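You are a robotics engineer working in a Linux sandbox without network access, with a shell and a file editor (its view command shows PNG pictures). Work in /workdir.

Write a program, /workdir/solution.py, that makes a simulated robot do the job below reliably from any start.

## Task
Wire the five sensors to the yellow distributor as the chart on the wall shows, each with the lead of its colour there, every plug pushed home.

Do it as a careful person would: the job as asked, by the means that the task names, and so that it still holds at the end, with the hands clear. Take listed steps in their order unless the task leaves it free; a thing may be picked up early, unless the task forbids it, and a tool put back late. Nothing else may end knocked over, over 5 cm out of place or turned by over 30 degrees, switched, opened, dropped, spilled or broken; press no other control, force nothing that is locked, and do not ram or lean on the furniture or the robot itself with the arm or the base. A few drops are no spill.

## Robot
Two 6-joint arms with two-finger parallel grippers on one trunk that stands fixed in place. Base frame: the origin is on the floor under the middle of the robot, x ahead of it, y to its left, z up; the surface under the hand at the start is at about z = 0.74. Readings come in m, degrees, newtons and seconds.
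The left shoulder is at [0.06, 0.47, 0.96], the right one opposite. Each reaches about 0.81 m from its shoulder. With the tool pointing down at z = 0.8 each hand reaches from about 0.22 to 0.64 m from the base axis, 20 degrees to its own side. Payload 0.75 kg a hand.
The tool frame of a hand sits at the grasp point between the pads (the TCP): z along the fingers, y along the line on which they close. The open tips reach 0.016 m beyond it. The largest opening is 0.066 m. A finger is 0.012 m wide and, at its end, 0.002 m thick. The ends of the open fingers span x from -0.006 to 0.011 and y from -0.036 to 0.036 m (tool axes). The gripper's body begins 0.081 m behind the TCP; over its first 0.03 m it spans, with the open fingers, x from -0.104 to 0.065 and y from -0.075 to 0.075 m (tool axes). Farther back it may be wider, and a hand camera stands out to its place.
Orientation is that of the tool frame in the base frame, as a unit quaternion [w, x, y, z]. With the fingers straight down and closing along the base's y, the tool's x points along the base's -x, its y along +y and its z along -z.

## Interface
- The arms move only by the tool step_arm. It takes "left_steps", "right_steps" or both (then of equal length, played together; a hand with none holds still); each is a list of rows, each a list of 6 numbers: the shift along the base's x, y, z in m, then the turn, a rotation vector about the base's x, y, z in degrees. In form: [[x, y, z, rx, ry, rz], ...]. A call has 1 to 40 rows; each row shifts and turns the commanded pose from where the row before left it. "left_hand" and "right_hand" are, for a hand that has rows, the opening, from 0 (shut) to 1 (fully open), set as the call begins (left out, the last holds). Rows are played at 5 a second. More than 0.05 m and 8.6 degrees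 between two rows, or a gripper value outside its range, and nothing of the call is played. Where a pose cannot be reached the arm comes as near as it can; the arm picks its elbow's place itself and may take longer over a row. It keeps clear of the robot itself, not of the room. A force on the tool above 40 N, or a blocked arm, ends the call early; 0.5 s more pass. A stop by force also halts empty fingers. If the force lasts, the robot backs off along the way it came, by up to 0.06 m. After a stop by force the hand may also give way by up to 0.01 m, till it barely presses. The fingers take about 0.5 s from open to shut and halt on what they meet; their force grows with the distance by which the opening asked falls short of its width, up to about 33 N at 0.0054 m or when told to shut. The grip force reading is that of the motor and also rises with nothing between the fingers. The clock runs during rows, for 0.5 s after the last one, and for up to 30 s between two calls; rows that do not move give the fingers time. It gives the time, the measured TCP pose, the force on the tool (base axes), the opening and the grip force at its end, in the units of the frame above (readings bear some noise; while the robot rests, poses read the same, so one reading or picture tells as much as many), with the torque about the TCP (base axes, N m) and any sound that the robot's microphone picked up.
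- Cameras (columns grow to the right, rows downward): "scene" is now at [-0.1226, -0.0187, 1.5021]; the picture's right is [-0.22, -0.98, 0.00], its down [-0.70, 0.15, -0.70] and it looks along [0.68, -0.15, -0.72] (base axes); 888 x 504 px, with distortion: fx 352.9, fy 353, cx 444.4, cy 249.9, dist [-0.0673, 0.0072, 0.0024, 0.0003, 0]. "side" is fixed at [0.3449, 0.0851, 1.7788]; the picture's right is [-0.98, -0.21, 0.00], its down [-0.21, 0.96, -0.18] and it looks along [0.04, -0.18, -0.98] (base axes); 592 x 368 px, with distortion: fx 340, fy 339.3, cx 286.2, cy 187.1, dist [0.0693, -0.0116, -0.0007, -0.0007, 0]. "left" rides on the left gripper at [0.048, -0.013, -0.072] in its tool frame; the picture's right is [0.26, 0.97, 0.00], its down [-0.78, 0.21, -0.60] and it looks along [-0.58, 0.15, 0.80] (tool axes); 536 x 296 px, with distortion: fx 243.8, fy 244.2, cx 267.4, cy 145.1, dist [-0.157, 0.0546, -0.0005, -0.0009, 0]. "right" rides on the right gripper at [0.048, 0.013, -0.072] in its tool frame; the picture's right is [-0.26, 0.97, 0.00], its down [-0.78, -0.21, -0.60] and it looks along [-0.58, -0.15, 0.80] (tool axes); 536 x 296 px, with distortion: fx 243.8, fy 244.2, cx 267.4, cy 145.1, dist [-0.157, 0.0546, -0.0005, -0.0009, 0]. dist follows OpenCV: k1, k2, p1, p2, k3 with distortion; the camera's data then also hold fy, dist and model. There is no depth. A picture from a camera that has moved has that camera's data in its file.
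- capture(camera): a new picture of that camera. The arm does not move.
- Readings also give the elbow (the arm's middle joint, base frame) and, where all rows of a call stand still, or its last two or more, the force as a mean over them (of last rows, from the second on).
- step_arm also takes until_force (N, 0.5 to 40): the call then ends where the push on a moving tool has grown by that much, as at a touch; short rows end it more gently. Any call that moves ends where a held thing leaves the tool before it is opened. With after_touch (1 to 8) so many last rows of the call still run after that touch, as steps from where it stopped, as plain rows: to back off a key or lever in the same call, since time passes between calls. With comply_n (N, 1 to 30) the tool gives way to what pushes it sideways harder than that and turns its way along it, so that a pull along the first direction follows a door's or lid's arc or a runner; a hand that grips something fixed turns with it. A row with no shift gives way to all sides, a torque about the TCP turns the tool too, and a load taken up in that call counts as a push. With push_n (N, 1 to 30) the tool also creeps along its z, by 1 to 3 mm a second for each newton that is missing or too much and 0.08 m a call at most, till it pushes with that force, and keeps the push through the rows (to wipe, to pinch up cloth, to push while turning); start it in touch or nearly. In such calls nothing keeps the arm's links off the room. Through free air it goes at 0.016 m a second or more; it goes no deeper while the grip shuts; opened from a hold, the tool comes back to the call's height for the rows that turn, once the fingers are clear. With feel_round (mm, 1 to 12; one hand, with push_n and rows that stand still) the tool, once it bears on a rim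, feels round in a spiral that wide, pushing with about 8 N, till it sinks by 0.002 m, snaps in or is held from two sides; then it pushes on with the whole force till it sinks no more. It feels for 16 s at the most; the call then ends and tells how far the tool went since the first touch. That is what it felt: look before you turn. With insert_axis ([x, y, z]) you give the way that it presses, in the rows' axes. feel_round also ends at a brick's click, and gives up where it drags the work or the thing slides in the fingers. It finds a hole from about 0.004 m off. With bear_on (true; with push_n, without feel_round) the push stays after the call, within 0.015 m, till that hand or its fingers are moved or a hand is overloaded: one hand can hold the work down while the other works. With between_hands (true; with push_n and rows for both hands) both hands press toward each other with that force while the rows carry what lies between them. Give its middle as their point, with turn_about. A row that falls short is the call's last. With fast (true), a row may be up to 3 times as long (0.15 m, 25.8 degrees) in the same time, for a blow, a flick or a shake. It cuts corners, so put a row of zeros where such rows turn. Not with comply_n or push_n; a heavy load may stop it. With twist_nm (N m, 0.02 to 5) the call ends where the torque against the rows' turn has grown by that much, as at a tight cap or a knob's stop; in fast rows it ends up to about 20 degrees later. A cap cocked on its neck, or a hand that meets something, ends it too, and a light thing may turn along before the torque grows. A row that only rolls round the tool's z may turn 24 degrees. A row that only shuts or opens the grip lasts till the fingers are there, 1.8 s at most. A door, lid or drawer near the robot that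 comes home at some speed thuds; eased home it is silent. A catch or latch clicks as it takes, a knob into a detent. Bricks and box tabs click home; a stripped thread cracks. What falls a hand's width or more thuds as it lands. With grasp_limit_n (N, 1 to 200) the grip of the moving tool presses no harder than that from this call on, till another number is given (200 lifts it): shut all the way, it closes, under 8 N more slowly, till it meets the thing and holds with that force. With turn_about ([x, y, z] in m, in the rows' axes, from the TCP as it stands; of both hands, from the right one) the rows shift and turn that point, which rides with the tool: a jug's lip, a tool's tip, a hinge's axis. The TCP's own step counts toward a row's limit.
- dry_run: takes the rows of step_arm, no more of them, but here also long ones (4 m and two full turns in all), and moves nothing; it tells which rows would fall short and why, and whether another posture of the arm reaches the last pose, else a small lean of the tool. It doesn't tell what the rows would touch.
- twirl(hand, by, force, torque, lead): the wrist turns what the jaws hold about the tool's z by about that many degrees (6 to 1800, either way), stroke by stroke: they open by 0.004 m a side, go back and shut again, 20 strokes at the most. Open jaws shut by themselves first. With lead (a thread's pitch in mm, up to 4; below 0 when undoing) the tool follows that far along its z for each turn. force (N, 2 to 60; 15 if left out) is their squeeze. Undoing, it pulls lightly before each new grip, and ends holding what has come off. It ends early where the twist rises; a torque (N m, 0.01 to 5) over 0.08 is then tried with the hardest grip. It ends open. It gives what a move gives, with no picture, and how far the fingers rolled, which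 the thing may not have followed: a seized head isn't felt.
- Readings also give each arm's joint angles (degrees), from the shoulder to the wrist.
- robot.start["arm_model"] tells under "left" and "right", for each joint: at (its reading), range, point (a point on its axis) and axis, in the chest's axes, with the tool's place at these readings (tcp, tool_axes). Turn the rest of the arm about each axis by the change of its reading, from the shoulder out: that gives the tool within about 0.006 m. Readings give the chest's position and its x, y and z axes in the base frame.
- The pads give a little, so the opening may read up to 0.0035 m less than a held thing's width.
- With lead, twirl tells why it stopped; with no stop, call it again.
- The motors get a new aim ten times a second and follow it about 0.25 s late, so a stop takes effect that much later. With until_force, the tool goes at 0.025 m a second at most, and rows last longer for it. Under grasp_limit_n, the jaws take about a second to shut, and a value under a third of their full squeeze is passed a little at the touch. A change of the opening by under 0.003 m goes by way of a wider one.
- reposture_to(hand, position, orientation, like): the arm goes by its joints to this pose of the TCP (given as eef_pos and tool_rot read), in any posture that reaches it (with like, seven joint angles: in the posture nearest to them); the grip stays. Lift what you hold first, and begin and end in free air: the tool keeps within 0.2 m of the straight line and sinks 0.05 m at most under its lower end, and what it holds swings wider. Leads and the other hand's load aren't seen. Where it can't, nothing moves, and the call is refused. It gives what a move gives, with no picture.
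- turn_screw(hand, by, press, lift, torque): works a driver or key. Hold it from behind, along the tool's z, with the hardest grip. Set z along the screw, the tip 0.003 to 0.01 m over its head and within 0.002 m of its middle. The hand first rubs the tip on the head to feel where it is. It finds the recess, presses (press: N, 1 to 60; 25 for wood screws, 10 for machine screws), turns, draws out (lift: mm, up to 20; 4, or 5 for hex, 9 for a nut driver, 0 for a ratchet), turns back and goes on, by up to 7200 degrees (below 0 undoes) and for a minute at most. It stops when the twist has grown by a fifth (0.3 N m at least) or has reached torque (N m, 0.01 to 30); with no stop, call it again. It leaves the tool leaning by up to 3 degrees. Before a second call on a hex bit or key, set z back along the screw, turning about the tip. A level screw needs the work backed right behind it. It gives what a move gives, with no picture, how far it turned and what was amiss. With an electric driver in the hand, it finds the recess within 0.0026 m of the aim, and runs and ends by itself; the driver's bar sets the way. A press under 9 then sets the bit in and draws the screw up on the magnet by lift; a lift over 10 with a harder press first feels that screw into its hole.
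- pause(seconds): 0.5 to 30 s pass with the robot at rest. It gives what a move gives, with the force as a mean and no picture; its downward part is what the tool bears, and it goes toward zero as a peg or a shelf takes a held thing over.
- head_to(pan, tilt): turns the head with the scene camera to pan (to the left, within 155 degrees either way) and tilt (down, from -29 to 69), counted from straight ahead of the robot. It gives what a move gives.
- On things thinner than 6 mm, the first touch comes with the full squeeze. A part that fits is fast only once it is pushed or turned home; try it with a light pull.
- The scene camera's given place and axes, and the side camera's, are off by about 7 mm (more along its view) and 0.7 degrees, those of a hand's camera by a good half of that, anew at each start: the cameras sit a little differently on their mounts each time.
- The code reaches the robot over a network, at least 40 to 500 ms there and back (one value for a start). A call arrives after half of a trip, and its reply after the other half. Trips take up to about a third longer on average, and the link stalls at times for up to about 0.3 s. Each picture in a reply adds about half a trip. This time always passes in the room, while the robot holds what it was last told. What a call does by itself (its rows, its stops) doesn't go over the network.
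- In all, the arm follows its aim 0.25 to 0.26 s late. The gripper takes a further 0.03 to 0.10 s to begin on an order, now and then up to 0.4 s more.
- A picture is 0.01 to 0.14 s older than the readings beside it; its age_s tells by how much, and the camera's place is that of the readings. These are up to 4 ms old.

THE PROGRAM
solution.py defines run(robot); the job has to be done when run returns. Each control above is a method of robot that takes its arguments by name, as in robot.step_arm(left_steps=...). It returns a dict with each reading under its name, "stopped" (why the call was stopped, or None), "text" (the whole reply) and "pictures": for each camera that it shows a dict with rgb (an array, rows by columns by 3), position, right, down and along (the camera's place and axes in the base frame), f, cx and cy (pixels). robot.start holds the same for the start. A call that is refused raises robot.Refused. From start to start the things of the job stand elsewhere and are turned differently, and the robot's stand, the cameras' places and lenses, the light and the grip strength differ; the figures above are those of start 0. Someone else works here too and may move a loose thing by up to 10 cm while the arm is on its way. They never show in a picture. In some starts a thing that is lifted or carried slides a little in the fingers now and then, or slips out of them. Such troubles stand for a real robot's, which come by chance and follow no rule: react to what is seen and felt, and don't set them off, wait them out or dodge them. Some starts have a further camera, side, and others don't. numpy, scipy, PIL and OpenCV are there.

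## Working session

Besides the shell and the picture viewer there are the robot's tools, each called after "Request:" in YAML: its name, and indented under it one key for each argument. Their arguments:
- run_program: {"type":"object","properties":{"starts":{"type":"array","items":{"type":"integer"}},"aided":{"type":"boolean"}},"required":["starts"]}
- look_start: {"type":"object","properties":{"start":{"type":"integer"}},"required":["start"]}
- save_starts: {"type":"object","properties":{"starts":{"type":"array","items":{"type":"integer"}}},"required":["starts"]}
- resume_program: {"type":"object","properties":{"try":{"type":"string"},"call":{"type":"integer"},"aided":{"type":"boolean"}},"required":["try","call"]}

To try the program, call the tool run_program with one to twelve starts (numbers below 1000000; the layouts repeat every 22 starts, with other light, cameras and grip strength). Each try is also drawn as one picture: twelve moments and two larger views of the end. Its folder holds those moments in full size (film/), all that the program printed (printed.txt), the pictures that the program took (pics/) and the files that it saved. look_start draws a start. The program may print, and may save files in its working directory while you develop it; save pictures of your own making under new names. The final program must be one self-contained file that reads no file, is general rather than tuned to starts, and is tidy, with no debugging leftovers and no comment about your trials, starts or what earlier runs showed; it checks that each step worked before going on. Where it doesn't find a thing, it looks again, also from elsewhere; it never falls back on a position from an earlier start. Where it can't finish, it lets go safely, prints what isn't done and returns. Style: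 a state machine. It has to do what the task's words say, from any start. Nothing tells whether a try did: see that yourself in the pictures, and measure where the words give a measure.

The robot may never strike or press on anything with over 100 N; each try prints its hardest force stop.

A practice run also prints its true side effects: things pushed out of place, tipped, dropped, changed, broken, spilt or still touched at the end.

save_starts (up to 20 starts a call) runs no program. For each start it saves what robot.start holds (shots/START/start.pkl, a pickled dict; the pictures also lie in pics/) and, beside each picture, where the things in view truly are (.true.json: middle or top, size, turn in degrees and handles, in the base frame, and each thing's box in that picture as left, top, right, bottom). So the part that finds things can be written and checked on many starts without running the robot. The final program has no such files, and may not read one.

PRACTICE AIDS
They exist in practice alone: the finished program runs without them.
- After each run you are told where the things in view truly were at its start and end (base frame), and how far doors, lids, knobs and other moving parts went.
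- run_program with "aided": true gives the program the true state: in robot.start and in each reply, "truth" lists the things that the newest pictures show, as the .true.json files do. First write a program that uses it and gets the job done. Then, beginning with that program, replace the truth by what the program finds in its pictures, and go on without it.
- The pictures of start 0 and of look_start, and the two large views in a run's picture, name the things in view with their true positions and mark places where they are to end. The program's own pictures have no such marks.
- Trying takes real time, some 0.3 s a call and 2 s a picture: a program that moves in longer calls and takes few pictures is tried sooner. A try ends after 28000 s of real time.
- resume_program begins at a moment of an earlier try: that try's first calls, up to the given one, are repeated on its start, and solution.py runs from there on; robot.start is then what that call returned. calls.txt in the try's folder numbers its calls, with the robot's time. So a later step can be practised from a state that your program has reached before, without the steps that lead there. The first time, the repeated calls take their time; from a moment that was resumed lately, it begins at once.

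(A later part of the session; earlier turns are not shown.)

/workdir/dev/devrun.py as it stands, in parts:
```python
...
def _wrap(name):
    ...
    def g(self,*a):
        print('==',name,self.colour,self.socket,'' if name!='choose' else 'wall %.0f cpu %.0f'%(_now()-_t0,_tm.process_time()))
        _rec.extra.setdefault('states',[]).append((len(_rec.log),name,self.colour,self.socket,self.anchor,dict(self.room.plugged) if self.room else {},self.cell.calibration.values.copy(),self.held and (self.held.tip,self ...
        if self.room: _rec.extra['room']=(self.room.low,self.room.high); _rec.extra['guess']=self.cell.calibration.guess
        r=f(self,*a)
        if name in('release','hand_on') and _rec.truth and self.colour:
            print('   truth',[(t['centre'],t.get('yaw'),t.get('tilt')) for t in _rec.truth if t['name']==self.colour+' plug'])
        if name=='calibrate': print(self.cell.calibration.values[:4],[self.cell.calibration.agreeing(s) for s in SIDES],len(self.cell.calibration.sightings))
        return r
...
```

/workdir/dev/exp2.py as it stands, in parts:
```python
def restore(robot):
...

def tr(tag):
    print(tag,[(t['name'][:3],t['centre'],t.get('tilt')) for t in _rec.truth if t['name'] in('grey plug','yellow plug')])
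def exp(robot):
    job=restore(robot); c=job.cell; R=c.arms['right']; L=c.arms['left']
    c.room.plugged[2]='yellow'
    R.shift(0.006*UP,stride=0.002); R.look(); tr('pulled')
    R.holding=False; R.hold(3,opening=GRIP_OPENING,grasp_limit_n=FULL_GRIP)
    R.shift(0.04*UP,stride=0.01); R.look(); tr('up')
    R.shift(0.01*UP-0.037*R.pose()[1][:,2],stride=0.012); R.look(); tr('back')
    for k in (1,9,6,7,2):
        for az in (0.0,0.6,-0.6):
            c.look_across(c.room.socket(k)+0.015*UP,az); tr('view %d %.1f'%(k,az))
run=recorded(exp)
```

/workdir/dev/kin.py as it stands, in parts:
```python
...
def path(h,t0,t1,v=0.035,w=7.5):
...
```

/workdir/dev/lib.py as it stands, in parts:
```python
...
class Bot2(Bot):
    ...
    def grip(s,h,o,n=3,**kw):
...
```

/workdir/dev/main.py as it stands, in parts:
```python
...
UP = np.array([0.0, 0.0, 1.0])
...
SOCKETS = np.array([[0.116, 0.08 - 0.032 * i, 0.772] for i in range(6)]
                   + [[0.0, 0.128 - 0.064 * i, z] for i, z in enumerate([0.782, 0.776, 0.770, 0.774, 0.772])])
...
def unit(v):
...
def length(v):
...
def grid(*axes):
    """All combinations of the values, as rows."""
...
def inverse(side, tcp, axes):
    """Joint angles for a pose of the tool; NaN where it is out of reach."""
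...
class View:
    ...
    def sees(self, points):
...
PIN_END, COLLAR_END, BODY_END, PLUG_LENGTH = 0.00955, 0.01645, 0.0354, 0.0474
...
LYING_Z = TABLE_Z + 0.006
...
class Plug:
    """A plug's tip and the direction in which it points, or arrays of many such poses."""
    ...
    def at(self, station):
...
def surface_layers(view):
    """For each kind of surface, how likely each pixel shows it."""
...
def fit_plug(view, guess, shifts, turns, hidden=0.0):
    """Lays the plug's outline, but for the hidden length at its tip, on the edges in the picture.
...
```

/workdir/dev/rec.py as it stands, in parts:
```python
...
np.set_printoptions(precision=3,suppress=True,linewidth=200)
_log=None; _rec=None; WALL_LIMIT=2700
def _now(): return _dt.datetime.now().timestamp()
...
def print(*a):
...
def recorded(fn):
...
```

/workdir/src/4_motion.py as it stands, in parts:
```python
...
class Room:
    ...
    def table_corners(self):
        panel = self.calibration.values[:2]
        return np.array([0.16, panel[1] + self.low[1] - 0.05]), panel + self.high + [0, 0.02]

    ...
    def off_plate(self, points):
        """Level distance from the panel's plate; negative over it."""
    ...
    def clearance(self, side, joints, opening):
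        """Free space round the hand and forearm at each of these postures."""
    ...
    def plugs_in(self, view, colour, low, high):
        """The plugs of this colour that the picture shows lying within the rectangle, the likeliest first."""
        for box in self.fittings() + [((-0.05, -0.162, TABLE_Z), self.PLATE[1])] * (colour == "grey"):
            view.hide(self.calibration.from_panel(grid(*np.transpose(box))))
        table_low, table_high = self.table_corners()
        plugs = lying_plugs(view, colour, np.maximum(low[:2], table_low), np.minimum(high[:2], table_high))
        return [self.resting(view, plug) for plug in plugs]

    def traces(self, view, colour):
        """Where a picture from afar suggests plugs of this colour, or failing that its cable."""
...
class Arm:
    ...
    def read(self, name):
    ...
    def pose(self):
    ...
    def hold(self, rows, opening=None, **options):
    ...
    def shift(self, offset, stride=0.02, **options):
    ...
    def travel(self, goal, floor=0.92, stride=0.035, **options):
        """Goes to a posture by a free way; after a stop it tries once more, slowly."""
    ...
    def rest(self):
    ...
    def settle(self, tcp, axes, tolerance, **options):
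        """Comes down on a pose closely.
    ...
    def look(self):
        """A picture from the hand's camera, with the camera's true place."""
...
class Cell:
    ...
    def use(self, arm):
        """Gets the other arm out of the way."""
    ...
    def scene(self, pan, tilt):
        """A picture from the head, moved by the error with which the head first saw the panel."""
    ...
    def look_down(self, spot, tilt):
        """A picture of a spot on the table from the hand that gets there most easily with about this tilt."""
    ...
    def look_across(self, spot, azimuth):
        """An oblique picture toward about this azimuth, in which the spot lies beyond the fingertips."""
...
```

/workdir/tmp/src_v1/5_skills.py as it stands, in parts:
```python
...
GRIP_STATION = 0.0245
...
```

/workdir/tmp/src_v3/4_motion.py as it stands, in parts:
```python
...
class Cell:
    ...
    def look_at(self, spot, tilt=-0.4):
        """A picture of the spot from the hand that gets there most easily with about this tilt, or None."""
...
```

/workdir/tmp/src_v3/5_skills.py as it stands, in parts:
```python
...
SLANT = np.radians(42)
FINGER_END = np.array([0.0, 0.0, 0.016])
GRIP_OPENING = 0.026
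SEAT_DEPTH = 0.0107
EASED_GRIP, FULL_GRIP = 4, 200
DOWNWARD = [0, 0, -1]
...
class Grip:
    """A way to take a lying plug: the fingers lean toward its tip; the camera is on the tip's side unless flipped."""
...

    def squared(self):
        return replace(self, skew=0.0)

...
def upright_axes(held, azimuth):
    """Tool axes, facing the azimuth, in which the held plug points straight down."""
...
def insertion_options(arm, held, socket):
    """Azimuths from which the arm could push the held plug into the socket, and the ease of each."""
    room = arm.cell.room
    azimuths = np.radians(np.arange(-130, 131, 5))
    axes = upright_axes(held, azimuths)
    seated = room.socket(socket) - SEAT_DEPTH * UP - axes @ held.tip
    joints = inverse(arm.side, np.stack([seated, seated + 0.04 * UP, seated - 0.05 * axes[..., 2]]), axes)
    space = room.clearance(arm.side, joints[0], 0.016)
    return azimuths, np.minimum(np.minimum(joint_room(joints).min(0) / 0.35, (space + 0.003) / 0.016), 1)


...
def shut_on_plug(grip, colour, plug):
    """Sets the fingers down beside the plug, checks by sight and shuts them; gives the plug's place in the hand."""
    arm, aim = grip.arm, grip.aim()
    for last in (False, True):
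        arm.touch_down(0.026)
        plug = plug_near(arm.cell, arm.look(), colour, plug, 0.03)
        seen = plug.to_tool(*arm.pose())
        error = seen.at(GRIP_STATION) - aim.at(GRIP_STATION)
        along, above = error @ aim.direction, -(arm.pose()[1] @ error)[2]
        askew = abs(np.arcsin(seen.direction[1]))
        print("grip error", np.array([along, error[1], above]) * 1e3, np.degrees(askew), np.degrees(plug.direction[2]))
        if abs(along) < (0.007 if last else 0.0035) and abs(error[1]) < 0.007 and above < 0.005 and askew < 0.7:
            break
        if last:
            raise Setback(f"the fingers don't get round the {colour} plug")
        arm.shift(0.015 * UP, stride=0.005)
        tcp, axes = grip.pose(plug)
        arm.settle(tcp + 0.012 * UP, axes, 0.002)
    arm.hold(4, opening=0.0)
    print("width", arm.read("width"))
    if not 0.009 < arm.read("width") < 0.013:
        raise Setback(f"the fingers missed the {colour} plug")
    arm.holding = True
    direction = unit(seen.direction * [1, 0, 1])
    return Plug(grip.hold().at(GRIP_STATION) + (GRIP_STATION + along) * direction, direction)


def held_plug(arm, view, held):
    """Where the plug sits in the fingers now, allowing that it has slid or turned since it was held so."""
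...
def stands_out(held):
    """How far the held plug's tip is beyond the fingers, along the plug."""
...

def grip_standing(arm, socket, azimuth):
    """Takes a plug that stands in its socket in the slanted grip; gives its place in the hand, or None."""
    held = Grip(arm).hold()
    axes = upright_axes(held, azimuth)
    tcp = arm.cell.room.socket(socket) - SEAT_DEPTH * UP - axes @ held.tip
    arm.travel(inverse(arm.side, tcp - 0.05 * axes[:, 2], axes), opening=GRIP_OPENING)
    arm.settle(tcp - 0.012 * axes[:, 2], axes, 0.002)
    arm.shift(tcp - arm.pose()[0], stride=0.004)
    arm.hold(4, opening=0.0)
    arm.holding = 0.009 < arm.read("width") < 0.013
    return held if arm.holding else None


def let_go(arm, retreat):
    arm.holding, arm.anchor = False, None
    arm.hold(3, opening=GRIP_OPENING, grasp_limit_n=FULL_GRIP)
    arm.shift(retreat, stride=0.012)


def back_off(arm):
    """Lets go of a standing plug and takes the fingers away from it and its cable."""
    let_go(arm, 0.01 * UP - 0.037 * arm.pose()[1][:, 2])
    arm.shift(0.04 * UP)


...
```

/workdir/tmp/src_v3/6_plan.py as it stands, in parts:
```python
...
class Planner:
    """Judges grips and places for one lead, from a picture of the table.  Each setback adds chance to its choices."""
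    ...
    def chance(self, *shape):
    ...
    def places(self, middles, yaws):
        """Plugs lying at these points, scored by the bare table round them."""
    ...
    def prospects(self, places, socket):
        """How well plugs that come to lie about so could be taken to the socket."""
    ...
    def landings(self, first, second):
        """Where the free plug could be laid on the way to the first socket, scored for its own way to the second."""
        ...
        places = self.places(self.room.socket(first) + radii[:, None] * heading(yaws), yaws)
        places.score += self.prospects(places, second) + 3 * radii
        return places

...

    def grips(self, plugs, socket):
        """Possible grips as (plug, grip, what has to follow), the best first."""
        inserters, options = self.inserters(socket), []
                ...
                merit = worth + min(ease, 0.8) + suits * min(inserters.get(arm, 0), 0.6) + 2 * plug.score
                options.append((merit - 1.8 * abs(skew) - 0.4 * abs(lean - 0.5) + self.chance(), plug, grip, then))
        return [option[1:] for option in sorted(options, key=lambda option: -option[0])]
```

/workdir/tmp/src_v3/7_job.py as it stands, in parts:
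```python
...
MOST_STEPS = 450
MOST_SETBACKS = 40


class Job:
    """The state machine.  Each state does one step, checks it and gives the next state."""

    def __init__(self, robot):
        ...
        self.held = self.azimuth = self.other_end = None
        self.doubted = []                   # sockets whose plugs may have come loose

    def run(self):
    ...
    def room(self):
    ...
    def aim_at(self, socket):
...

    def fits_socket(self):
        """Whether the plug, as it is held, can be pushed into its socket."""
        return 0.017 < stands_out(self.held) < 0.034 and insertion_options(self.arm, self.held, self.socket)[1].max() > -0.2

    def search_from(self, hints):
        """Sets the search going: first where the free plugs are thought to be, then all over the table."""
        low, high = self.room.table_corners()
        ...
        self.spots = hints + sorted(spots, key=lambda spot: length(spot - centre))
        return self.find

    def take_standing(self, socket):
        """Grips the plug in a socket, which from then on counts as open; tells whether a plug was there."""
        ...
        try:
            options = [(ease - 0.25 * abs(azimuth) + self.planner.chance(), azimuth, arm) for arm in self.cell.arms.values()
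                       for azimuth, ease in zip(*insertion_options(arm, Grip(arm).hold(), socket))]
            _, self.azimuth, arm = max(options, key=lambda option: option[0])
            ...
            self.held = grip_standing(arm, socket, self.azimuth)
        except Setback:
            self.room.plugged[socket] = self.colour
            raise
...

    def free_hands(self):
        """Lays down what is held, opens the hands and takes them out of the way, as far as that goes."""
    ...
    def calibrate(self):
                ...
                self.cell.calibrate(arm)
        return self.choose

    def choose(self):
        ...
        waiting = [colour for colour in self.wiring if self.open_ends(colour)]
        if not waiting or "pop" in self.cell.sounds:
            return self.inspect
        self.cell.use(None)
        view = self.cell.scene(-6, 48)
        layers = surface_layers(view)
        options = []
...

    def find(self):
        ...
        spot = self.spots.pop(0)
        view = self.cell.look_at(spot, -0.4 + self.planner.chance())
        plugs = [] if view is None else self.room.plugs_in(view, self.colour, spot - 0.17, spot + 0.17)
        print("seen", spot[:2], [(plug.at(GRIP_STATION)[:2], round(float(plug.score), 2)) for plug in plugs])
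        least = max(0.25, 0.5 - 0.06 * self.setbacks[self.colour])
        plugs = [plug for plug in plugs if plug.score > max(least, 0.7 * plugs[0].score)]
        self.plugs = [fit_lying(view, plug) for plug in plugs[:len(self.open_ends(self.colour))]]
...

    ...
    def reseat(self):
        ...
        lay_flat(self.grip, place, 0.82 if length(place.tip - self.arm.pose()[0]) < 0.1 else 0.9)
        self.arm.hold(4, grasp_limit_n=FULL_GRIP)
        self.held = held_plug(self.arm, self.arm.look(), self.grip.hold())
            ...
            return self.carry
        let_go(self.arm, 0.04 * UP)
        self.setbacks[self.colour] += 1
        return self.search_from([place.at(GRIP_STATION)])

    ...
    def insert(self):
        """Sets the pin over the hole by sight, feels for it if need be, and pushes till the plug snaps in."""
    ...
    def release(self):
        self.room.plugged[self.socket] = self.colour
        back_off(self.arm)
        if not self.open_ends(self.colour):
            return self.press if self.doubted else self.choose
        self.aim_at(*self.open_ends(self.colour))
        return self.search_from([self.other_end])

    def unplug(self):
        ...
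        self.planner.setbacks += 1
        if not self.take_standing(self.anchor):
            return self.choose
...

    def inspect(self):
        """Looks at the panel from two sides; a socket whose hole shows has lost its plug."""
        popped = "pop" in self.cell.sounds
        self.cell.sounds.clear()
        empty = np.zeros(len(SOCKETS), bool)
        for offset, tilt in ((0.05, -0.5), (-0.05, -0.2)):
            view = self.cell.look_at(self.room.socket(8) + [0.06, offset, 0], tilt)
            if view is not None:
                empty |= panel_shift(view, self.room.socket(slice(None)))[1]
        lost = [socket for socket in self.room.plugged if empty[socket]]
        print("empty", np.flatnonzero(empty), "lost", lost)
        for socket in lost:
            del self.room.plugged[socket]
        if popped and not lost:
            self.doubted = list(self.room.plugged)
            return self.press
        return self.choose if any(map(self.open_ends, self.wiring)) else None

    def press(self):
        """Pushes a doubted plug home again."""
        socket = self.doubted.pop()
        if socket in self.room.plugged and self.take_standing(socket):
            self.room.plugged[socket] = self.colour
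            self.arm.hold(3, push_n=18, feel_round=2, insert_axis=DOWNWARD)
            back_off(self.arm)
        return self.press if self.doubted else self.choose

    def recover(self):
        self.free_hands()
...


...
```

View /workdir/tmp/v.png

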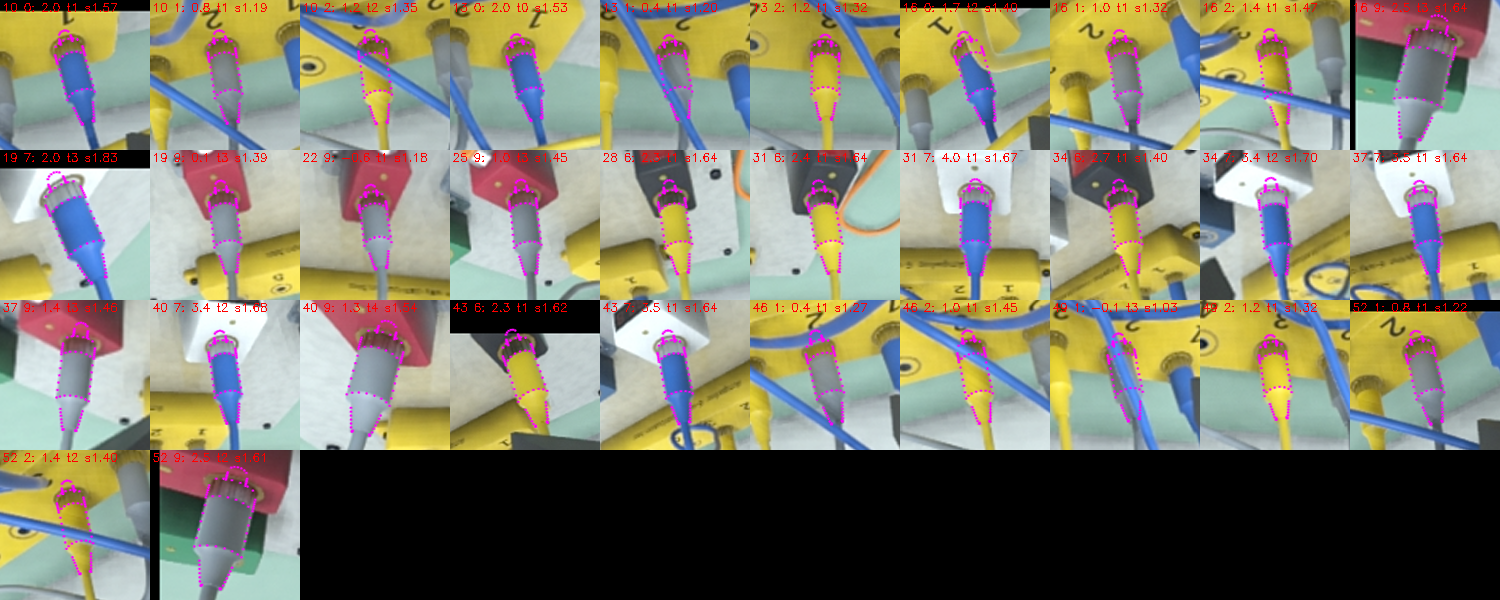

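```bash
cd /workdir && export OMP_NUM_THREADS=1 && cat > tmp/ed.py <<'E'
def sub(f,a,b):
    f='/workdir/src/'+f; s=open(f).read(); assert s.count(a)==1,(f,a,s.count(a)); open(f,'w').write(s.replace(a,b))
def between(f,a,z,b):
    f='/workdir/src/'+f; s=open(f).read(); assert s.count(a)==1,(f,a,s.count(a)); i=s.index(a); j=s.index(z,i+1); open(f,'w').write(s[:i]+b+s[j:])
E
python - <<'E'
import sys; sys.path.insert(0,'/workdir/tmp')
from ed import *
f='5_skills.py'
sub(f,'''    def squared(self):''','''    def blocked(self, plug):
        """Whether a finger would come down on the panel's plate while the plug lies lower."""
        tcp, axes = self.pose(plug)
        ends = tcp + (FINGER_END + grid([-0.005, 0.005], [-GRIP_OPENING / 2, GRIP_OPENING / 2], [0])) @ axes.T
        return plug.at(GRIP_STATION)[2] < LYING_Z + 0.005 and self.arm.cell.room.off_plate(ends).min() < 0.002

    def squared(self):''')
sub(f,'''    joints = inverse(arm.side, np.stack([seated, seated + 0.04 * UP, seated - 0.05 * axes[..., 2]]), axes)
    space = room.clearance(arm.side, joints[0], 0.016)
''','''    tcps = [seated - back * axes[..., 2] for back in (0.0, 0.02, 0.045)] + [seated + 0.04 * UP]
    joints = inverse(arm.side, np.stack(tcps), axes)
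    space = room.clearance(arm.side, joints[:3], 0.016).min(0)
''')
sub(f,'''        if abs(along) < (0.007 if last else 0.0035) and abs(error[1]) < 0.007 and above < 0.005 and askew < 0.7:
''','''        if (np.abs([along, error[1], max(above, 0)]) < ([0.007] * 3 if last else [0.0035, 0.007, 0.005])).all() and askew < 0.7:
''')
between(f,'def grip_standing','def let_go','''def seems_home(view, mouth):
    """Whether the picture shows a plug standing upright and all the way down in the socket."""
    seated = Plug(mouth - PIN_END * UP, -UP)
    if length(mouth - view.position) > 0.24 or not view.sees(seated.at(np.linspace(0.011, 0.045, 6)[:, None])).all():
        return False
    ray = unit(mouth - view.position)
    sideways = unit(np.cross(ray, UP))
    seen = fit_plug(view, replace(seated, tip=seated.tip + 0.002 * UP), [0.003 * UP, 0.0012 * sideways],
                    [0.05 * ray, 0.02 * sideways], hidden=PIN_END + 0.001)
    offset = seen.at(GRIP_STATION) - seated.at(GRIP_STATION)
    print("   standing", mouth[:2], offset * 1e3, np.degrees(np.arccos(-seen.direction[2])), seen.score)
    return seen.score > 1.2 and abs(offset[2]) < 0.0016 and length(offset[:2]) < 0.0025 and seen.direction[2] < -0.996


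def grip_standing(grip, socket, azimuth):
    """Takes a plug that stands in its socket; gives its place in the hand, or None if none is there."""
    arm, held = grip.arm, grip.hold()
    axes = upright_axes(held, azimuth)
    tcp = arm.cell.room.socket(socket) - SEAT_DEPTH * UP - axes @ held.tip
    arm.travel(inverse(arm.side, tcp - 0.055 * axes[:, 2], axes), opening=GRIP_OPENING)
    arm.settle(tcp - 0.012 * axes[:, 2], axes, 0.002)
    arm.shift(tcp - arm.pose()[0], stride=0.004)
    print("standing grip", (arm.pose()[0] - tcp) * 1e3)
    arm.hold(4, opening=0.0)
    print("width", arm.read("width"))
    arm.holding = 0.009 < arm.read("width") < 0.016
    return held if arm.holding else None


''')
f='6_plan.py'
sub(f,'''                options.append((merit - 1.8 * abs(skew) - 0.4 * abs(lean - 0.5) + self.chance(), plug, grip, then))
''','''                merit -= 1.8 * abs(skew) + 0.4 * abs(lean - 0.5) + 2 * grip.blocked(plug)
                options.append((merit + self.chance(), plug, grip, then))
''')
sub(f,'''        places.score += self.prospects(places, second) + 3 * radii
''','''        from_edge = places.at(GRIP_STATION)[:, 0] - self.room.STAND[1][0]
        places.score += self.prospects(places, second) + 3 * radii + 30 * np.minimum(from_edge - 0.075, 0)
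''')
sub(f,'''    def grips(self, plugs, socket):''','''    def standing_grip(self, socket, leans):
        """The grip, with one of these leans, and the azimuth for taking the plug that stands in the socket."""
        options = []
        for arm, lean in product(self.cell.arms.values(), leans):
            azimuths, ease = insertion_options(arm, Grip(arm, lean).hold(), socket)
            merits = np.minimum(ease, 0.7) + 0.6 * lean - 0.25 * np.abs(azimuths) + self.chance(len(ease))
            options.append((merits.max(), Grip(arm, lean), azimuths[merits.argmax()]))
        return max(options, key=lambda option: option[0])[1:]

    def grips(self, plugs, socket):''')
f='4_motion.py'
sub(f,'''        return np.array([0.16, panel[1] + self.low[1] - 0.05]), panel + self.high + [0, 0.02]''',
'''        return np.array([0.2, panel[1] + self.low[1] - 0.05]), panel + self.high + [0, 0.02]''')
sub(f,'''        table_low, table_high = self.table_corners()
        plugs =''','''        table_low, table_high = self.table_corners()
        edge = np.array(self.STAND[1])
        shadow = edge[0] + (edge[0] - view.position[0]) * (edge[2] - LYING_Z) / max(view.position[2] - edge[2], 0.01)
        table_low[0] = max(table_low[0], shadow + 0.005)
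        plugs =''')
f='7_job.py'
sub(f,'''        self.doubted = []                   # sockets whose plugs may have come loose
''','''        self.looks = 0                      # pictures taken in this search
        self.unchecked = {}                 # for each plug still to be inspected, how often it has been looked at
        self.pressed = Counter()
''')
between(f,'    def fits_socket','    def search_from','''    def fits_socket(self):
        """Whether the plug, as it is held, can be pushed into its socket with the hand well over the other leads."""
        return (0.017 < stands_out(self.held) < 0.034 and self.held.direction[0] < np.sin(MOST_TILT)
                and insertion_options(self.arm, self.held, self.socket)[1].max() > -0.2)

''')
sub(f,'''        return self.find

    def take_standing(self, socket):''','''        self.looks = 0
        return self.find

    def take_standing(self, socket, leans):''')
between(f,'        try:\n            options = [(ease - 0.25','        except Setback:\n            self.room.plugged','''        self.grip, self.azimuth = self.planner.standing_grip(socket, leans)
        print("standing", self.arm.side, np.degrees([self.grip.lean, self.azimuth]))
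        try:
            self.cell.use(self.arm)
            self.held = grip_standing(self.grip, socket, self.azimuth)
''')
sub(f,'            back_off(arm)\n        return self.held is not None','            back_off(self.arm)\n        return self.held is not None')
sub(f,'''        if not waiting or "pop" in self.cell.sounds:
            return self.inspect
''','''        if not waiting or "pop" in self.cell.sounds:
            self.cell.sounds.clear()
            self.unchecked = dict.fromkeys(self.room.plugged, 0)
            return self.inspect
''')
sub(f,'view = self.cell.look_at(spot, -0.4 + self.planner.chance())','view = self.cell.look_down(spot, (-0.4, 0.1)[self.looks % 2] + self.planner.chance())')
sub(f,'''        least = max(0.25, 0.5 - 0.06 * self.setbacks[self.colour])
''','''        least = max(0.27, 0.5 - 0.06 * self.setbacks[self.colour] - 0.06 * min(self.looks, 2))
        self.looks += 1
        if plugs and 0.27 < plugs[0].score <= least and self.looks < 3:
            self.spots.insert(0, plugs[0].at(GRIP_STATION))
''')
between(f,'        self.arm.hold(4, grasp_limit_n=FULL_GRIP)','        let_go(self.arm, 0.04 * UP)\n        self.setbacks','''        for loosen in (False, True):
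            if loosen:
                self.arm.hold(3, opening=0.016)
            self.arm.hold(4, opening=0.0, grasp_limit_n=FULL_GRIP)
            self.held = held_plug(self.arm, self.arm.look(), self.grip.hold())
            print("reseated", self.held.tip * 1e3, self.held.direction, self.held.score, stands_out(self.held), self.arm.read("gripper_force"))
            if self.fits_socket() and (loosen or self.held.direction[0] < np.sin(MOST_TILT - 0.07)):
                return self.carry
''')
sub(f,'''            return self.press if self.doubted else self.choose
        self.aim_at(*self.open_ends''','''            return self.choose
        self.aim_at(*self.open_ends''')
sub(f,'self.take_standing(self.anchor)','self.take_standing(self.anchor, [SLANT])')
between(f,'    def inspect(self):','    def recover','''    def inspect(self):
        """Looks at the next plug, and at those near it, from one side after the other till it is seen to be home."""
        if not self.unchecked:
            return self.choose if any(map(self.open_ends, self.wiring)) else None
        self.socket = min(self.unchecked)
        if self.unchecked[self.socket] == len(BEARINGS):
            return self.press
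        view = self.cell.look_across(self.room.socket(self.socket) + 0.015 * UP, BEARINGS[self.unchecked[self.socket]])
        self.unchecked[self.socket] += 1
        self.unchecked = {socket: looks for socket, looks in self.unchecked.items()
                          if view is None or not seems_home(view, self.room.socket(socket))}
        return self.inspect

    def press(self):
        """Grips a doubtful plug from above and pushes it home again; its neighbours are then inspected anew."""
        socket = self.socket
        del self.unchecked[socket]
        self.pressed[socket] += 1
        if self.take_standing(socket, STEEP_LEANS):
            self.room.plugged[socket] = self.colour
            height = self.arm.pose()[0][2]
            self.arm.hold(8, push_n=16, insert_axis=DOWNWARD)
            print("pressed", (height - self.arm.pose()[0][2]) * 1e3)
            back_off(self.arm)
        return self.inspect

''')
sub(f,'MOST_SETBACKS = 40\n','''MOST_SETBACKS = 40
MOST_TILT = np.radians(59)
BEARINGS = (0.0, 0.6, -0.6)
STEEP_LEANS = np.radians([85, 75, 65, 55])
''')
s=open('dev/exp2.py').read()
s=s[:s.index('def tr(')]+'''
def tr(tag):
    print(tag,[(t['name'][:3],t['centre'],t.get('tilt')) for t in _rec.truth if 'plug' in t['name'] and t['centre'][2]>0.76])
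def exp(robot):
    job=restore(robot); c=job.cell; R=c.arms['right']; L=c.arms['left']
    c.room.plugged[2]='yellow'
    R.holding=False; R.hold(3,opening=GRIP_OPENING,grasp_limit_n=FULL_GRIP)
    R.shift(0.04*UP,stride=0.01); R.look(); tr('up')
    R.shift(0.01*UP-0.037*R.pose()[1][:,2],stride=0.012); R.look(); tr('back')
    R.rest(); view=c.scene(-6,48); job.planner=Planner(c,view,surface_layers(view),'grey',0)
    for k in (9,1,7,0,2,6):
        job.socket=k; job.unchecked={k:3}
        try: job.press()
        except Setback as e: print(e); job.free_hands()
        job.arm.look(); tr('pressed %d'%k)
    st=job.inspect; job.unchecked=dict.fromkeys(c.room.plugged,0)
    while st==job.inspect and job.unchecked:
        st=st(); print(job.unchecked)
run=recorded(exp)
'''
open('dev/exp2.py','w').write(s)
E
python build.py rec exp2
```

```text
(no output)
```

Request:
resume_program:
  try: "011_start12"
  call: 273
  aided: true

```text
start 12: the program ran to its end; ended at 804 s after 98 calls; force stops 0; side effects: none; picture: runs/015_start12/film.png
truly, at the start (base frame, m): yellow lead middle [0.419, -0.356, 0.743]; yellow plug middle [0.325, -0.325, 0.746], turned -95.0 degrees; yellow plug middle [0.321, -0.371, 0.746], turned -94.0 degrees; blue lead middle [0.52, 0.19, 0.743]; blue plug middle [0.421, 0.207, 0.746], turned -87.0 degrees; blue plug middle [0.424, 0.162, 0.746], turned -87.0 degrees; orange lead middle [0.438, 0.055, 0.743]; orange plug middle [0.354, 0.102, 0.746], turned -113.0 degrees; orange plug middle [0.336, 0.059, 0.746], turned -113.0 degrees; grey lead middle [0.51, -0.384, 0.744]; grey plug middle [0.415, -0.416, 0.746], turned -60.0 degrees; grey plug middle [0.44, -0.454, 0.746], turned -58.0 degrees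; black lead middle [0.471, 0.279, 0.743]; black plug middle [0.38, 0.32, 0.746], turned -101.0 degrees; black plug middle [0.371, 0.275, 0.746], turned -101.0 degrees
truly, at the end (base frame, m): yellow lead middle [0.497, -0.053, 0.81]; yellow plug middle [0.536, -0.123, 0.786], turned -136.0 degrees; yellow plug middle [0.419, -0.013, 0.795], turned -88.0 degrees; blue lead middle [0.491, -0.094, 0.797]; blue plug middle [0.42, -0.076, 0.79], turned -118.0 degrees; blue plug middle [0.535, -0.061, 0.786], turned -51.0 degrees; orange lead middle [0.438, 0.055, 0.743]; orange plug middle [0.354, 0.102, 0.746], turned -113.0 degrees; orange plug middle [0.336, 0.059, 0.746], turned -113.0 degrees; grey lead middle [0.507, -0.175, 0.8]; grey plug middle [0.535, -0.093, 0.786], turned -155.0 degrees; grey plug middle [0.419, -0.204, 0.787], turned -91.0 degrees; black lead middle [0.471, 0.279, 0.743]; black plug middle [0.38, 0.32, 0.746], turned -101.0 degrees; black plug middle [0.371, 0.275, 0.746], turned -101.0 degrees
```

```bash
cd /workdir; ls runs | tail -4; cut -c1-260 runs/015_start12/log.txt
```

```text
012_start12
013_start12
014_start12
015_start12
[3 639] up [('yel', [0.535, -0.124, 0.785], 1), ('yel', [0.419, -0.012, 0.795], 1), ('blu', [0.42, -0.076, 0.79], 3), ('blu', [0.535, -0.06, 0.785], 1), ('gre', [0.535, -0.093, 0.785], 2), ('gre', [0.419, -0.204, 0.787], 1)]
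[5 641] back [('yel', [0.535, -0.124, 0.785], 1), ('yel', [0.419, -0.012, 0.795], 1), ('blu', [0.42, -0.076, 0.79], 3), ('blu', [0.535, -0.06, 0.785], 1), ('gre', [0.535, -0.093, 0.785], 2), ('gre', [0.418, -0.205, 0.788], 4)]
[8 648] standing right [85. 0.]
[13 658] standing grip [-0.171 -1.133 -0.815]
[14 660] width 0.011
[15 662] pressed 2.304
[19 668] pressed 9 [('yel', [0.535, -0.124, 0.785], 1), ('yel', [0.419, -0.012, 0.795], 1), ('blu', [0.42, -0.076, 0.79], 3), ('blu', [0.535, -0.06, 0.785], 1), ('gre', [0.535, -0.093, 0.785], 2), ('gre', [0.419, -0.204, 0.787], 1)]
[19 668] standing right [75. 70.]
[24 679] standing grip [-0.47 -2.131 1.765]
[25 683] width 0.010
[26 685] pressed 0.518
[30 690] pressed 1 [('yel', [0.534, -0.125, 0.787], 4), ('yel', [0.419, -0.012, 0.795], 1), ('blu', [0.42, -0.076, 0.79], 3), ('blu', [0.535, -0.061, 0.785], 2), ('gre', [0.534, -0.092, 0.786], 4), ('gre', [0.419, -0.204, 0.787], 1)]
[30 690] standing right [85. 0.]
[36 704] standing grip [1.481 0.375 6.472]
[37 706] width 0.011
[38 708] pressed 1.298
[42 713] pressed 7 [('yel', [0.534, -0.125, 0.787], 4), ('yel', [0.419, -0.012, 0.795], 1), ('blu', [0.42, -0.077, 0.79], 3), ('blu', [0.535, -0.061, 0.785], 2), ('gre', [0.534, -0.092, 0.786], 4), ('gre', [0.419, -0.204, 0.787], 1)]
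[42 713] standing right [ 55. -10.]
[47 724] standing grip [-2.504 -0.053 0.23 ]
[48 725] width 0.010
[49 728] pressed 1.184
[53 732] pressed 0 [('yel', [0.535, -0.124, 0.787], 2), ('yel', [0.419, -0.012, 0.795], 1), ('blu', [0.42, -0.076, 0.79], 3), ('blu', [0.535, -0.061, 0.786], 4), ('gre', [0.534, -0.093, 0.786], 4), ('gre', [0.419, -0.204, 0.787], 1)]
[53 732] standing right [75. 40.]
[58 743] standing grip [-2.241 -2.716 -3.211]
[59 745] width 0.011
[60 747] pressed 2.425
[64 753] pressed 2 [('yel', [0.536, -0.123, 0.786], 4), ('yel', [0.419, -0.012, 0.795], 1), ('blu', [0.42, -0.076, 0.79], 3), ('blu', [0.535, -0.061, 0.786], 4), ('gre', [0.535, -0.093, 0.786], 2), ('gre', [0.419, -0.204, 0.787], 1)]
[64 753] standing right [75. 0.]
[68 762] standing grip [-1.18 -2.831 -0.294]
[69 764] width 0.010
[70 766] pressed 0.988
[74 771] pressed 6 [('yel', [0.536, -0.123, 0.786], 4), ('yel', [0.419, -0.013, 0.795], 2), ('blu', [0.42, -0.076, 0.79], 3), ('blu', [0.535, -0.061, 0.786], 4), ('gre', [0.535, -0.093, 0.786], 2), ('gre', [0.419, -0.204, 0.787], 1)]
[77 775]  standing [ 0.535 -0.095] [-0.36 -0.989 1.568] 1.886 1.152
[77 775]  standing [ 0.535 -0.063] [-0.29 -1.987 1.223] 2.040 1.510
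[77 775]  standing [ 0.535 -0.127] [0.537 0.922 1.874] 3.724 1.478
[77 775] {9: 0, 1: 0, 7: 0, 2: 0, 6: 0}
[80 779]  standing [ 0.535 -0.095] [-0.188 -1.728 0.748] 0.224 1.220
[80 779]  standing [ 0.535 -0.127] [0.257 0.786 1.684] 2.870 1.373
[80 779] {9: 0, 7: 0, 2: 0, 6: 0}
[83 782]  standing [ 0.535 -0.127] [0.027 0.246 1.204] 2.949 1.370
[83 782] {9: 0, 7: 0, 6: 0}
[86 786]  standing [ 0.419 -0.079] [0.117 0.218 2.962] 0.146 1.616
[86 786]  standing [ 0.419 -0.015] [-0.079 -0.853 2.104] 2.649 1.596
[86 786] {9: 0, 7: 0, 6: 1}
[89 791]  standing [ 0.419 -0.079] [-0.016 -0.551 2.952] 1.672 1.604
[89 791]  standing [ 0.419 -0.015] [ 0.567 -1.297 1.583] 2.348 1.537
[89 791] {9: 0, 7: 0}
[92 795]  standing [ 0.418 -0.207] [0.574 0.584 0.263] 1.078 1.458
[92 795]  standing [ 0.419 -0.079] [-0.04 -0.408 2.438] 1.437 1.573
[92 795] {7: 1}
[95 799]  standing [ 0.419 -0.079] [ 0.487 -1.147 2.076] 2.519 1.553
[95 799] {7: 2}
[98 804]  standing [ 0.419 -0.079] [0.343 0.466 2.59 ] 0.930 1.585
[98 804] {7: 3}
[98 804] {7: 3}
[98 804] END
[98 804] wall 212 cpu 2
```

```bash
cd /workdir && export OMP_NUM_THREADS=1 && python - <<'E'
import sys; sys.path.insert(0,'/workdir/tmp')
from ed import *
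f='5_skills.py'
sub(f,'''    arm.settle(tcp - 0.012 * axes[:, 2], axes, 0.002)
    arm.shift(tcp - arm.pose()[0], stride=0.004)
''','''    arm.settle(tcp - 0.015 * axes[:, 2], axes, 0.003)
    arm.settle(tcp, axes, 0.001)
''')
sub(f,'seen.score > 1.2 and abs(offset[2]) < 0.0016 and length(offset[:2]) < 0.0025 and seen.direction[2] < -0.996',
 'seen.score > 1.15 and -0.0015 < offset[2] < 0.0028 and length(offset[:2]) < 0.003 and seen.direction[2] < -0.995')
sub('7_job.py','''        """Grips a doubtful plug from above and pushes it home again; its neighbours are then inspected anew."""
        socket = self.socket
        del self.unchecked[socket]
        self.pressed[socket] += 1
        if self.take_standing(socket, STEEP_LEANS):
''','''        """Grips a doubtful plug from above and pushes it home again; all plugs are then inspected anew."""
        socket = self.socket
        del self.unchecked[socket]
        if self.pressed[socket] == 2:
            return self.inspect
        self.pressed[socket] += 1
        if self.take_standing(socket, STEEP_LEANS):
''')
sub('7_job.py','''            back_off(self.arm)
        return self.inspect

''','''            back_off(self.arm)
        self.unchecked = dict.fromkeys(self.room.plugged, 0)
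        return self.inspect

''')
s=open('dev/devrun.py').read()
s=s.replace("        if name=='calibrate'","""        if name in('release','press','inspect') and _rec.truth:
            bad=[(k,round((t['centre'][2]-SOCKETS[k,2])*1e3),t.get('tilt')) for k,col in self.room.plugged.items() for t in _rec.truth if t['name']==col+' plug' and length(np.array(t['centre'])-self.room.socket(k)-0.013*UP)<0.03 and (t['centre'][2]-SOCKETS[k,2]>0.0145 or t.get('tilt',0)>5)]
            if bad: print('   LOOSE',bad)
        if name=='calibrate'""")
open('dev/devrun.py','w').write(s)
E
sed -i 's/WALL_LIMIT=2700/WALL_LIMIT=3300/' dev/rec.py; python build.py rec devrun; python -m pyflakes dev/main.py 2>/dev/null; nproc
```

```text
1
```

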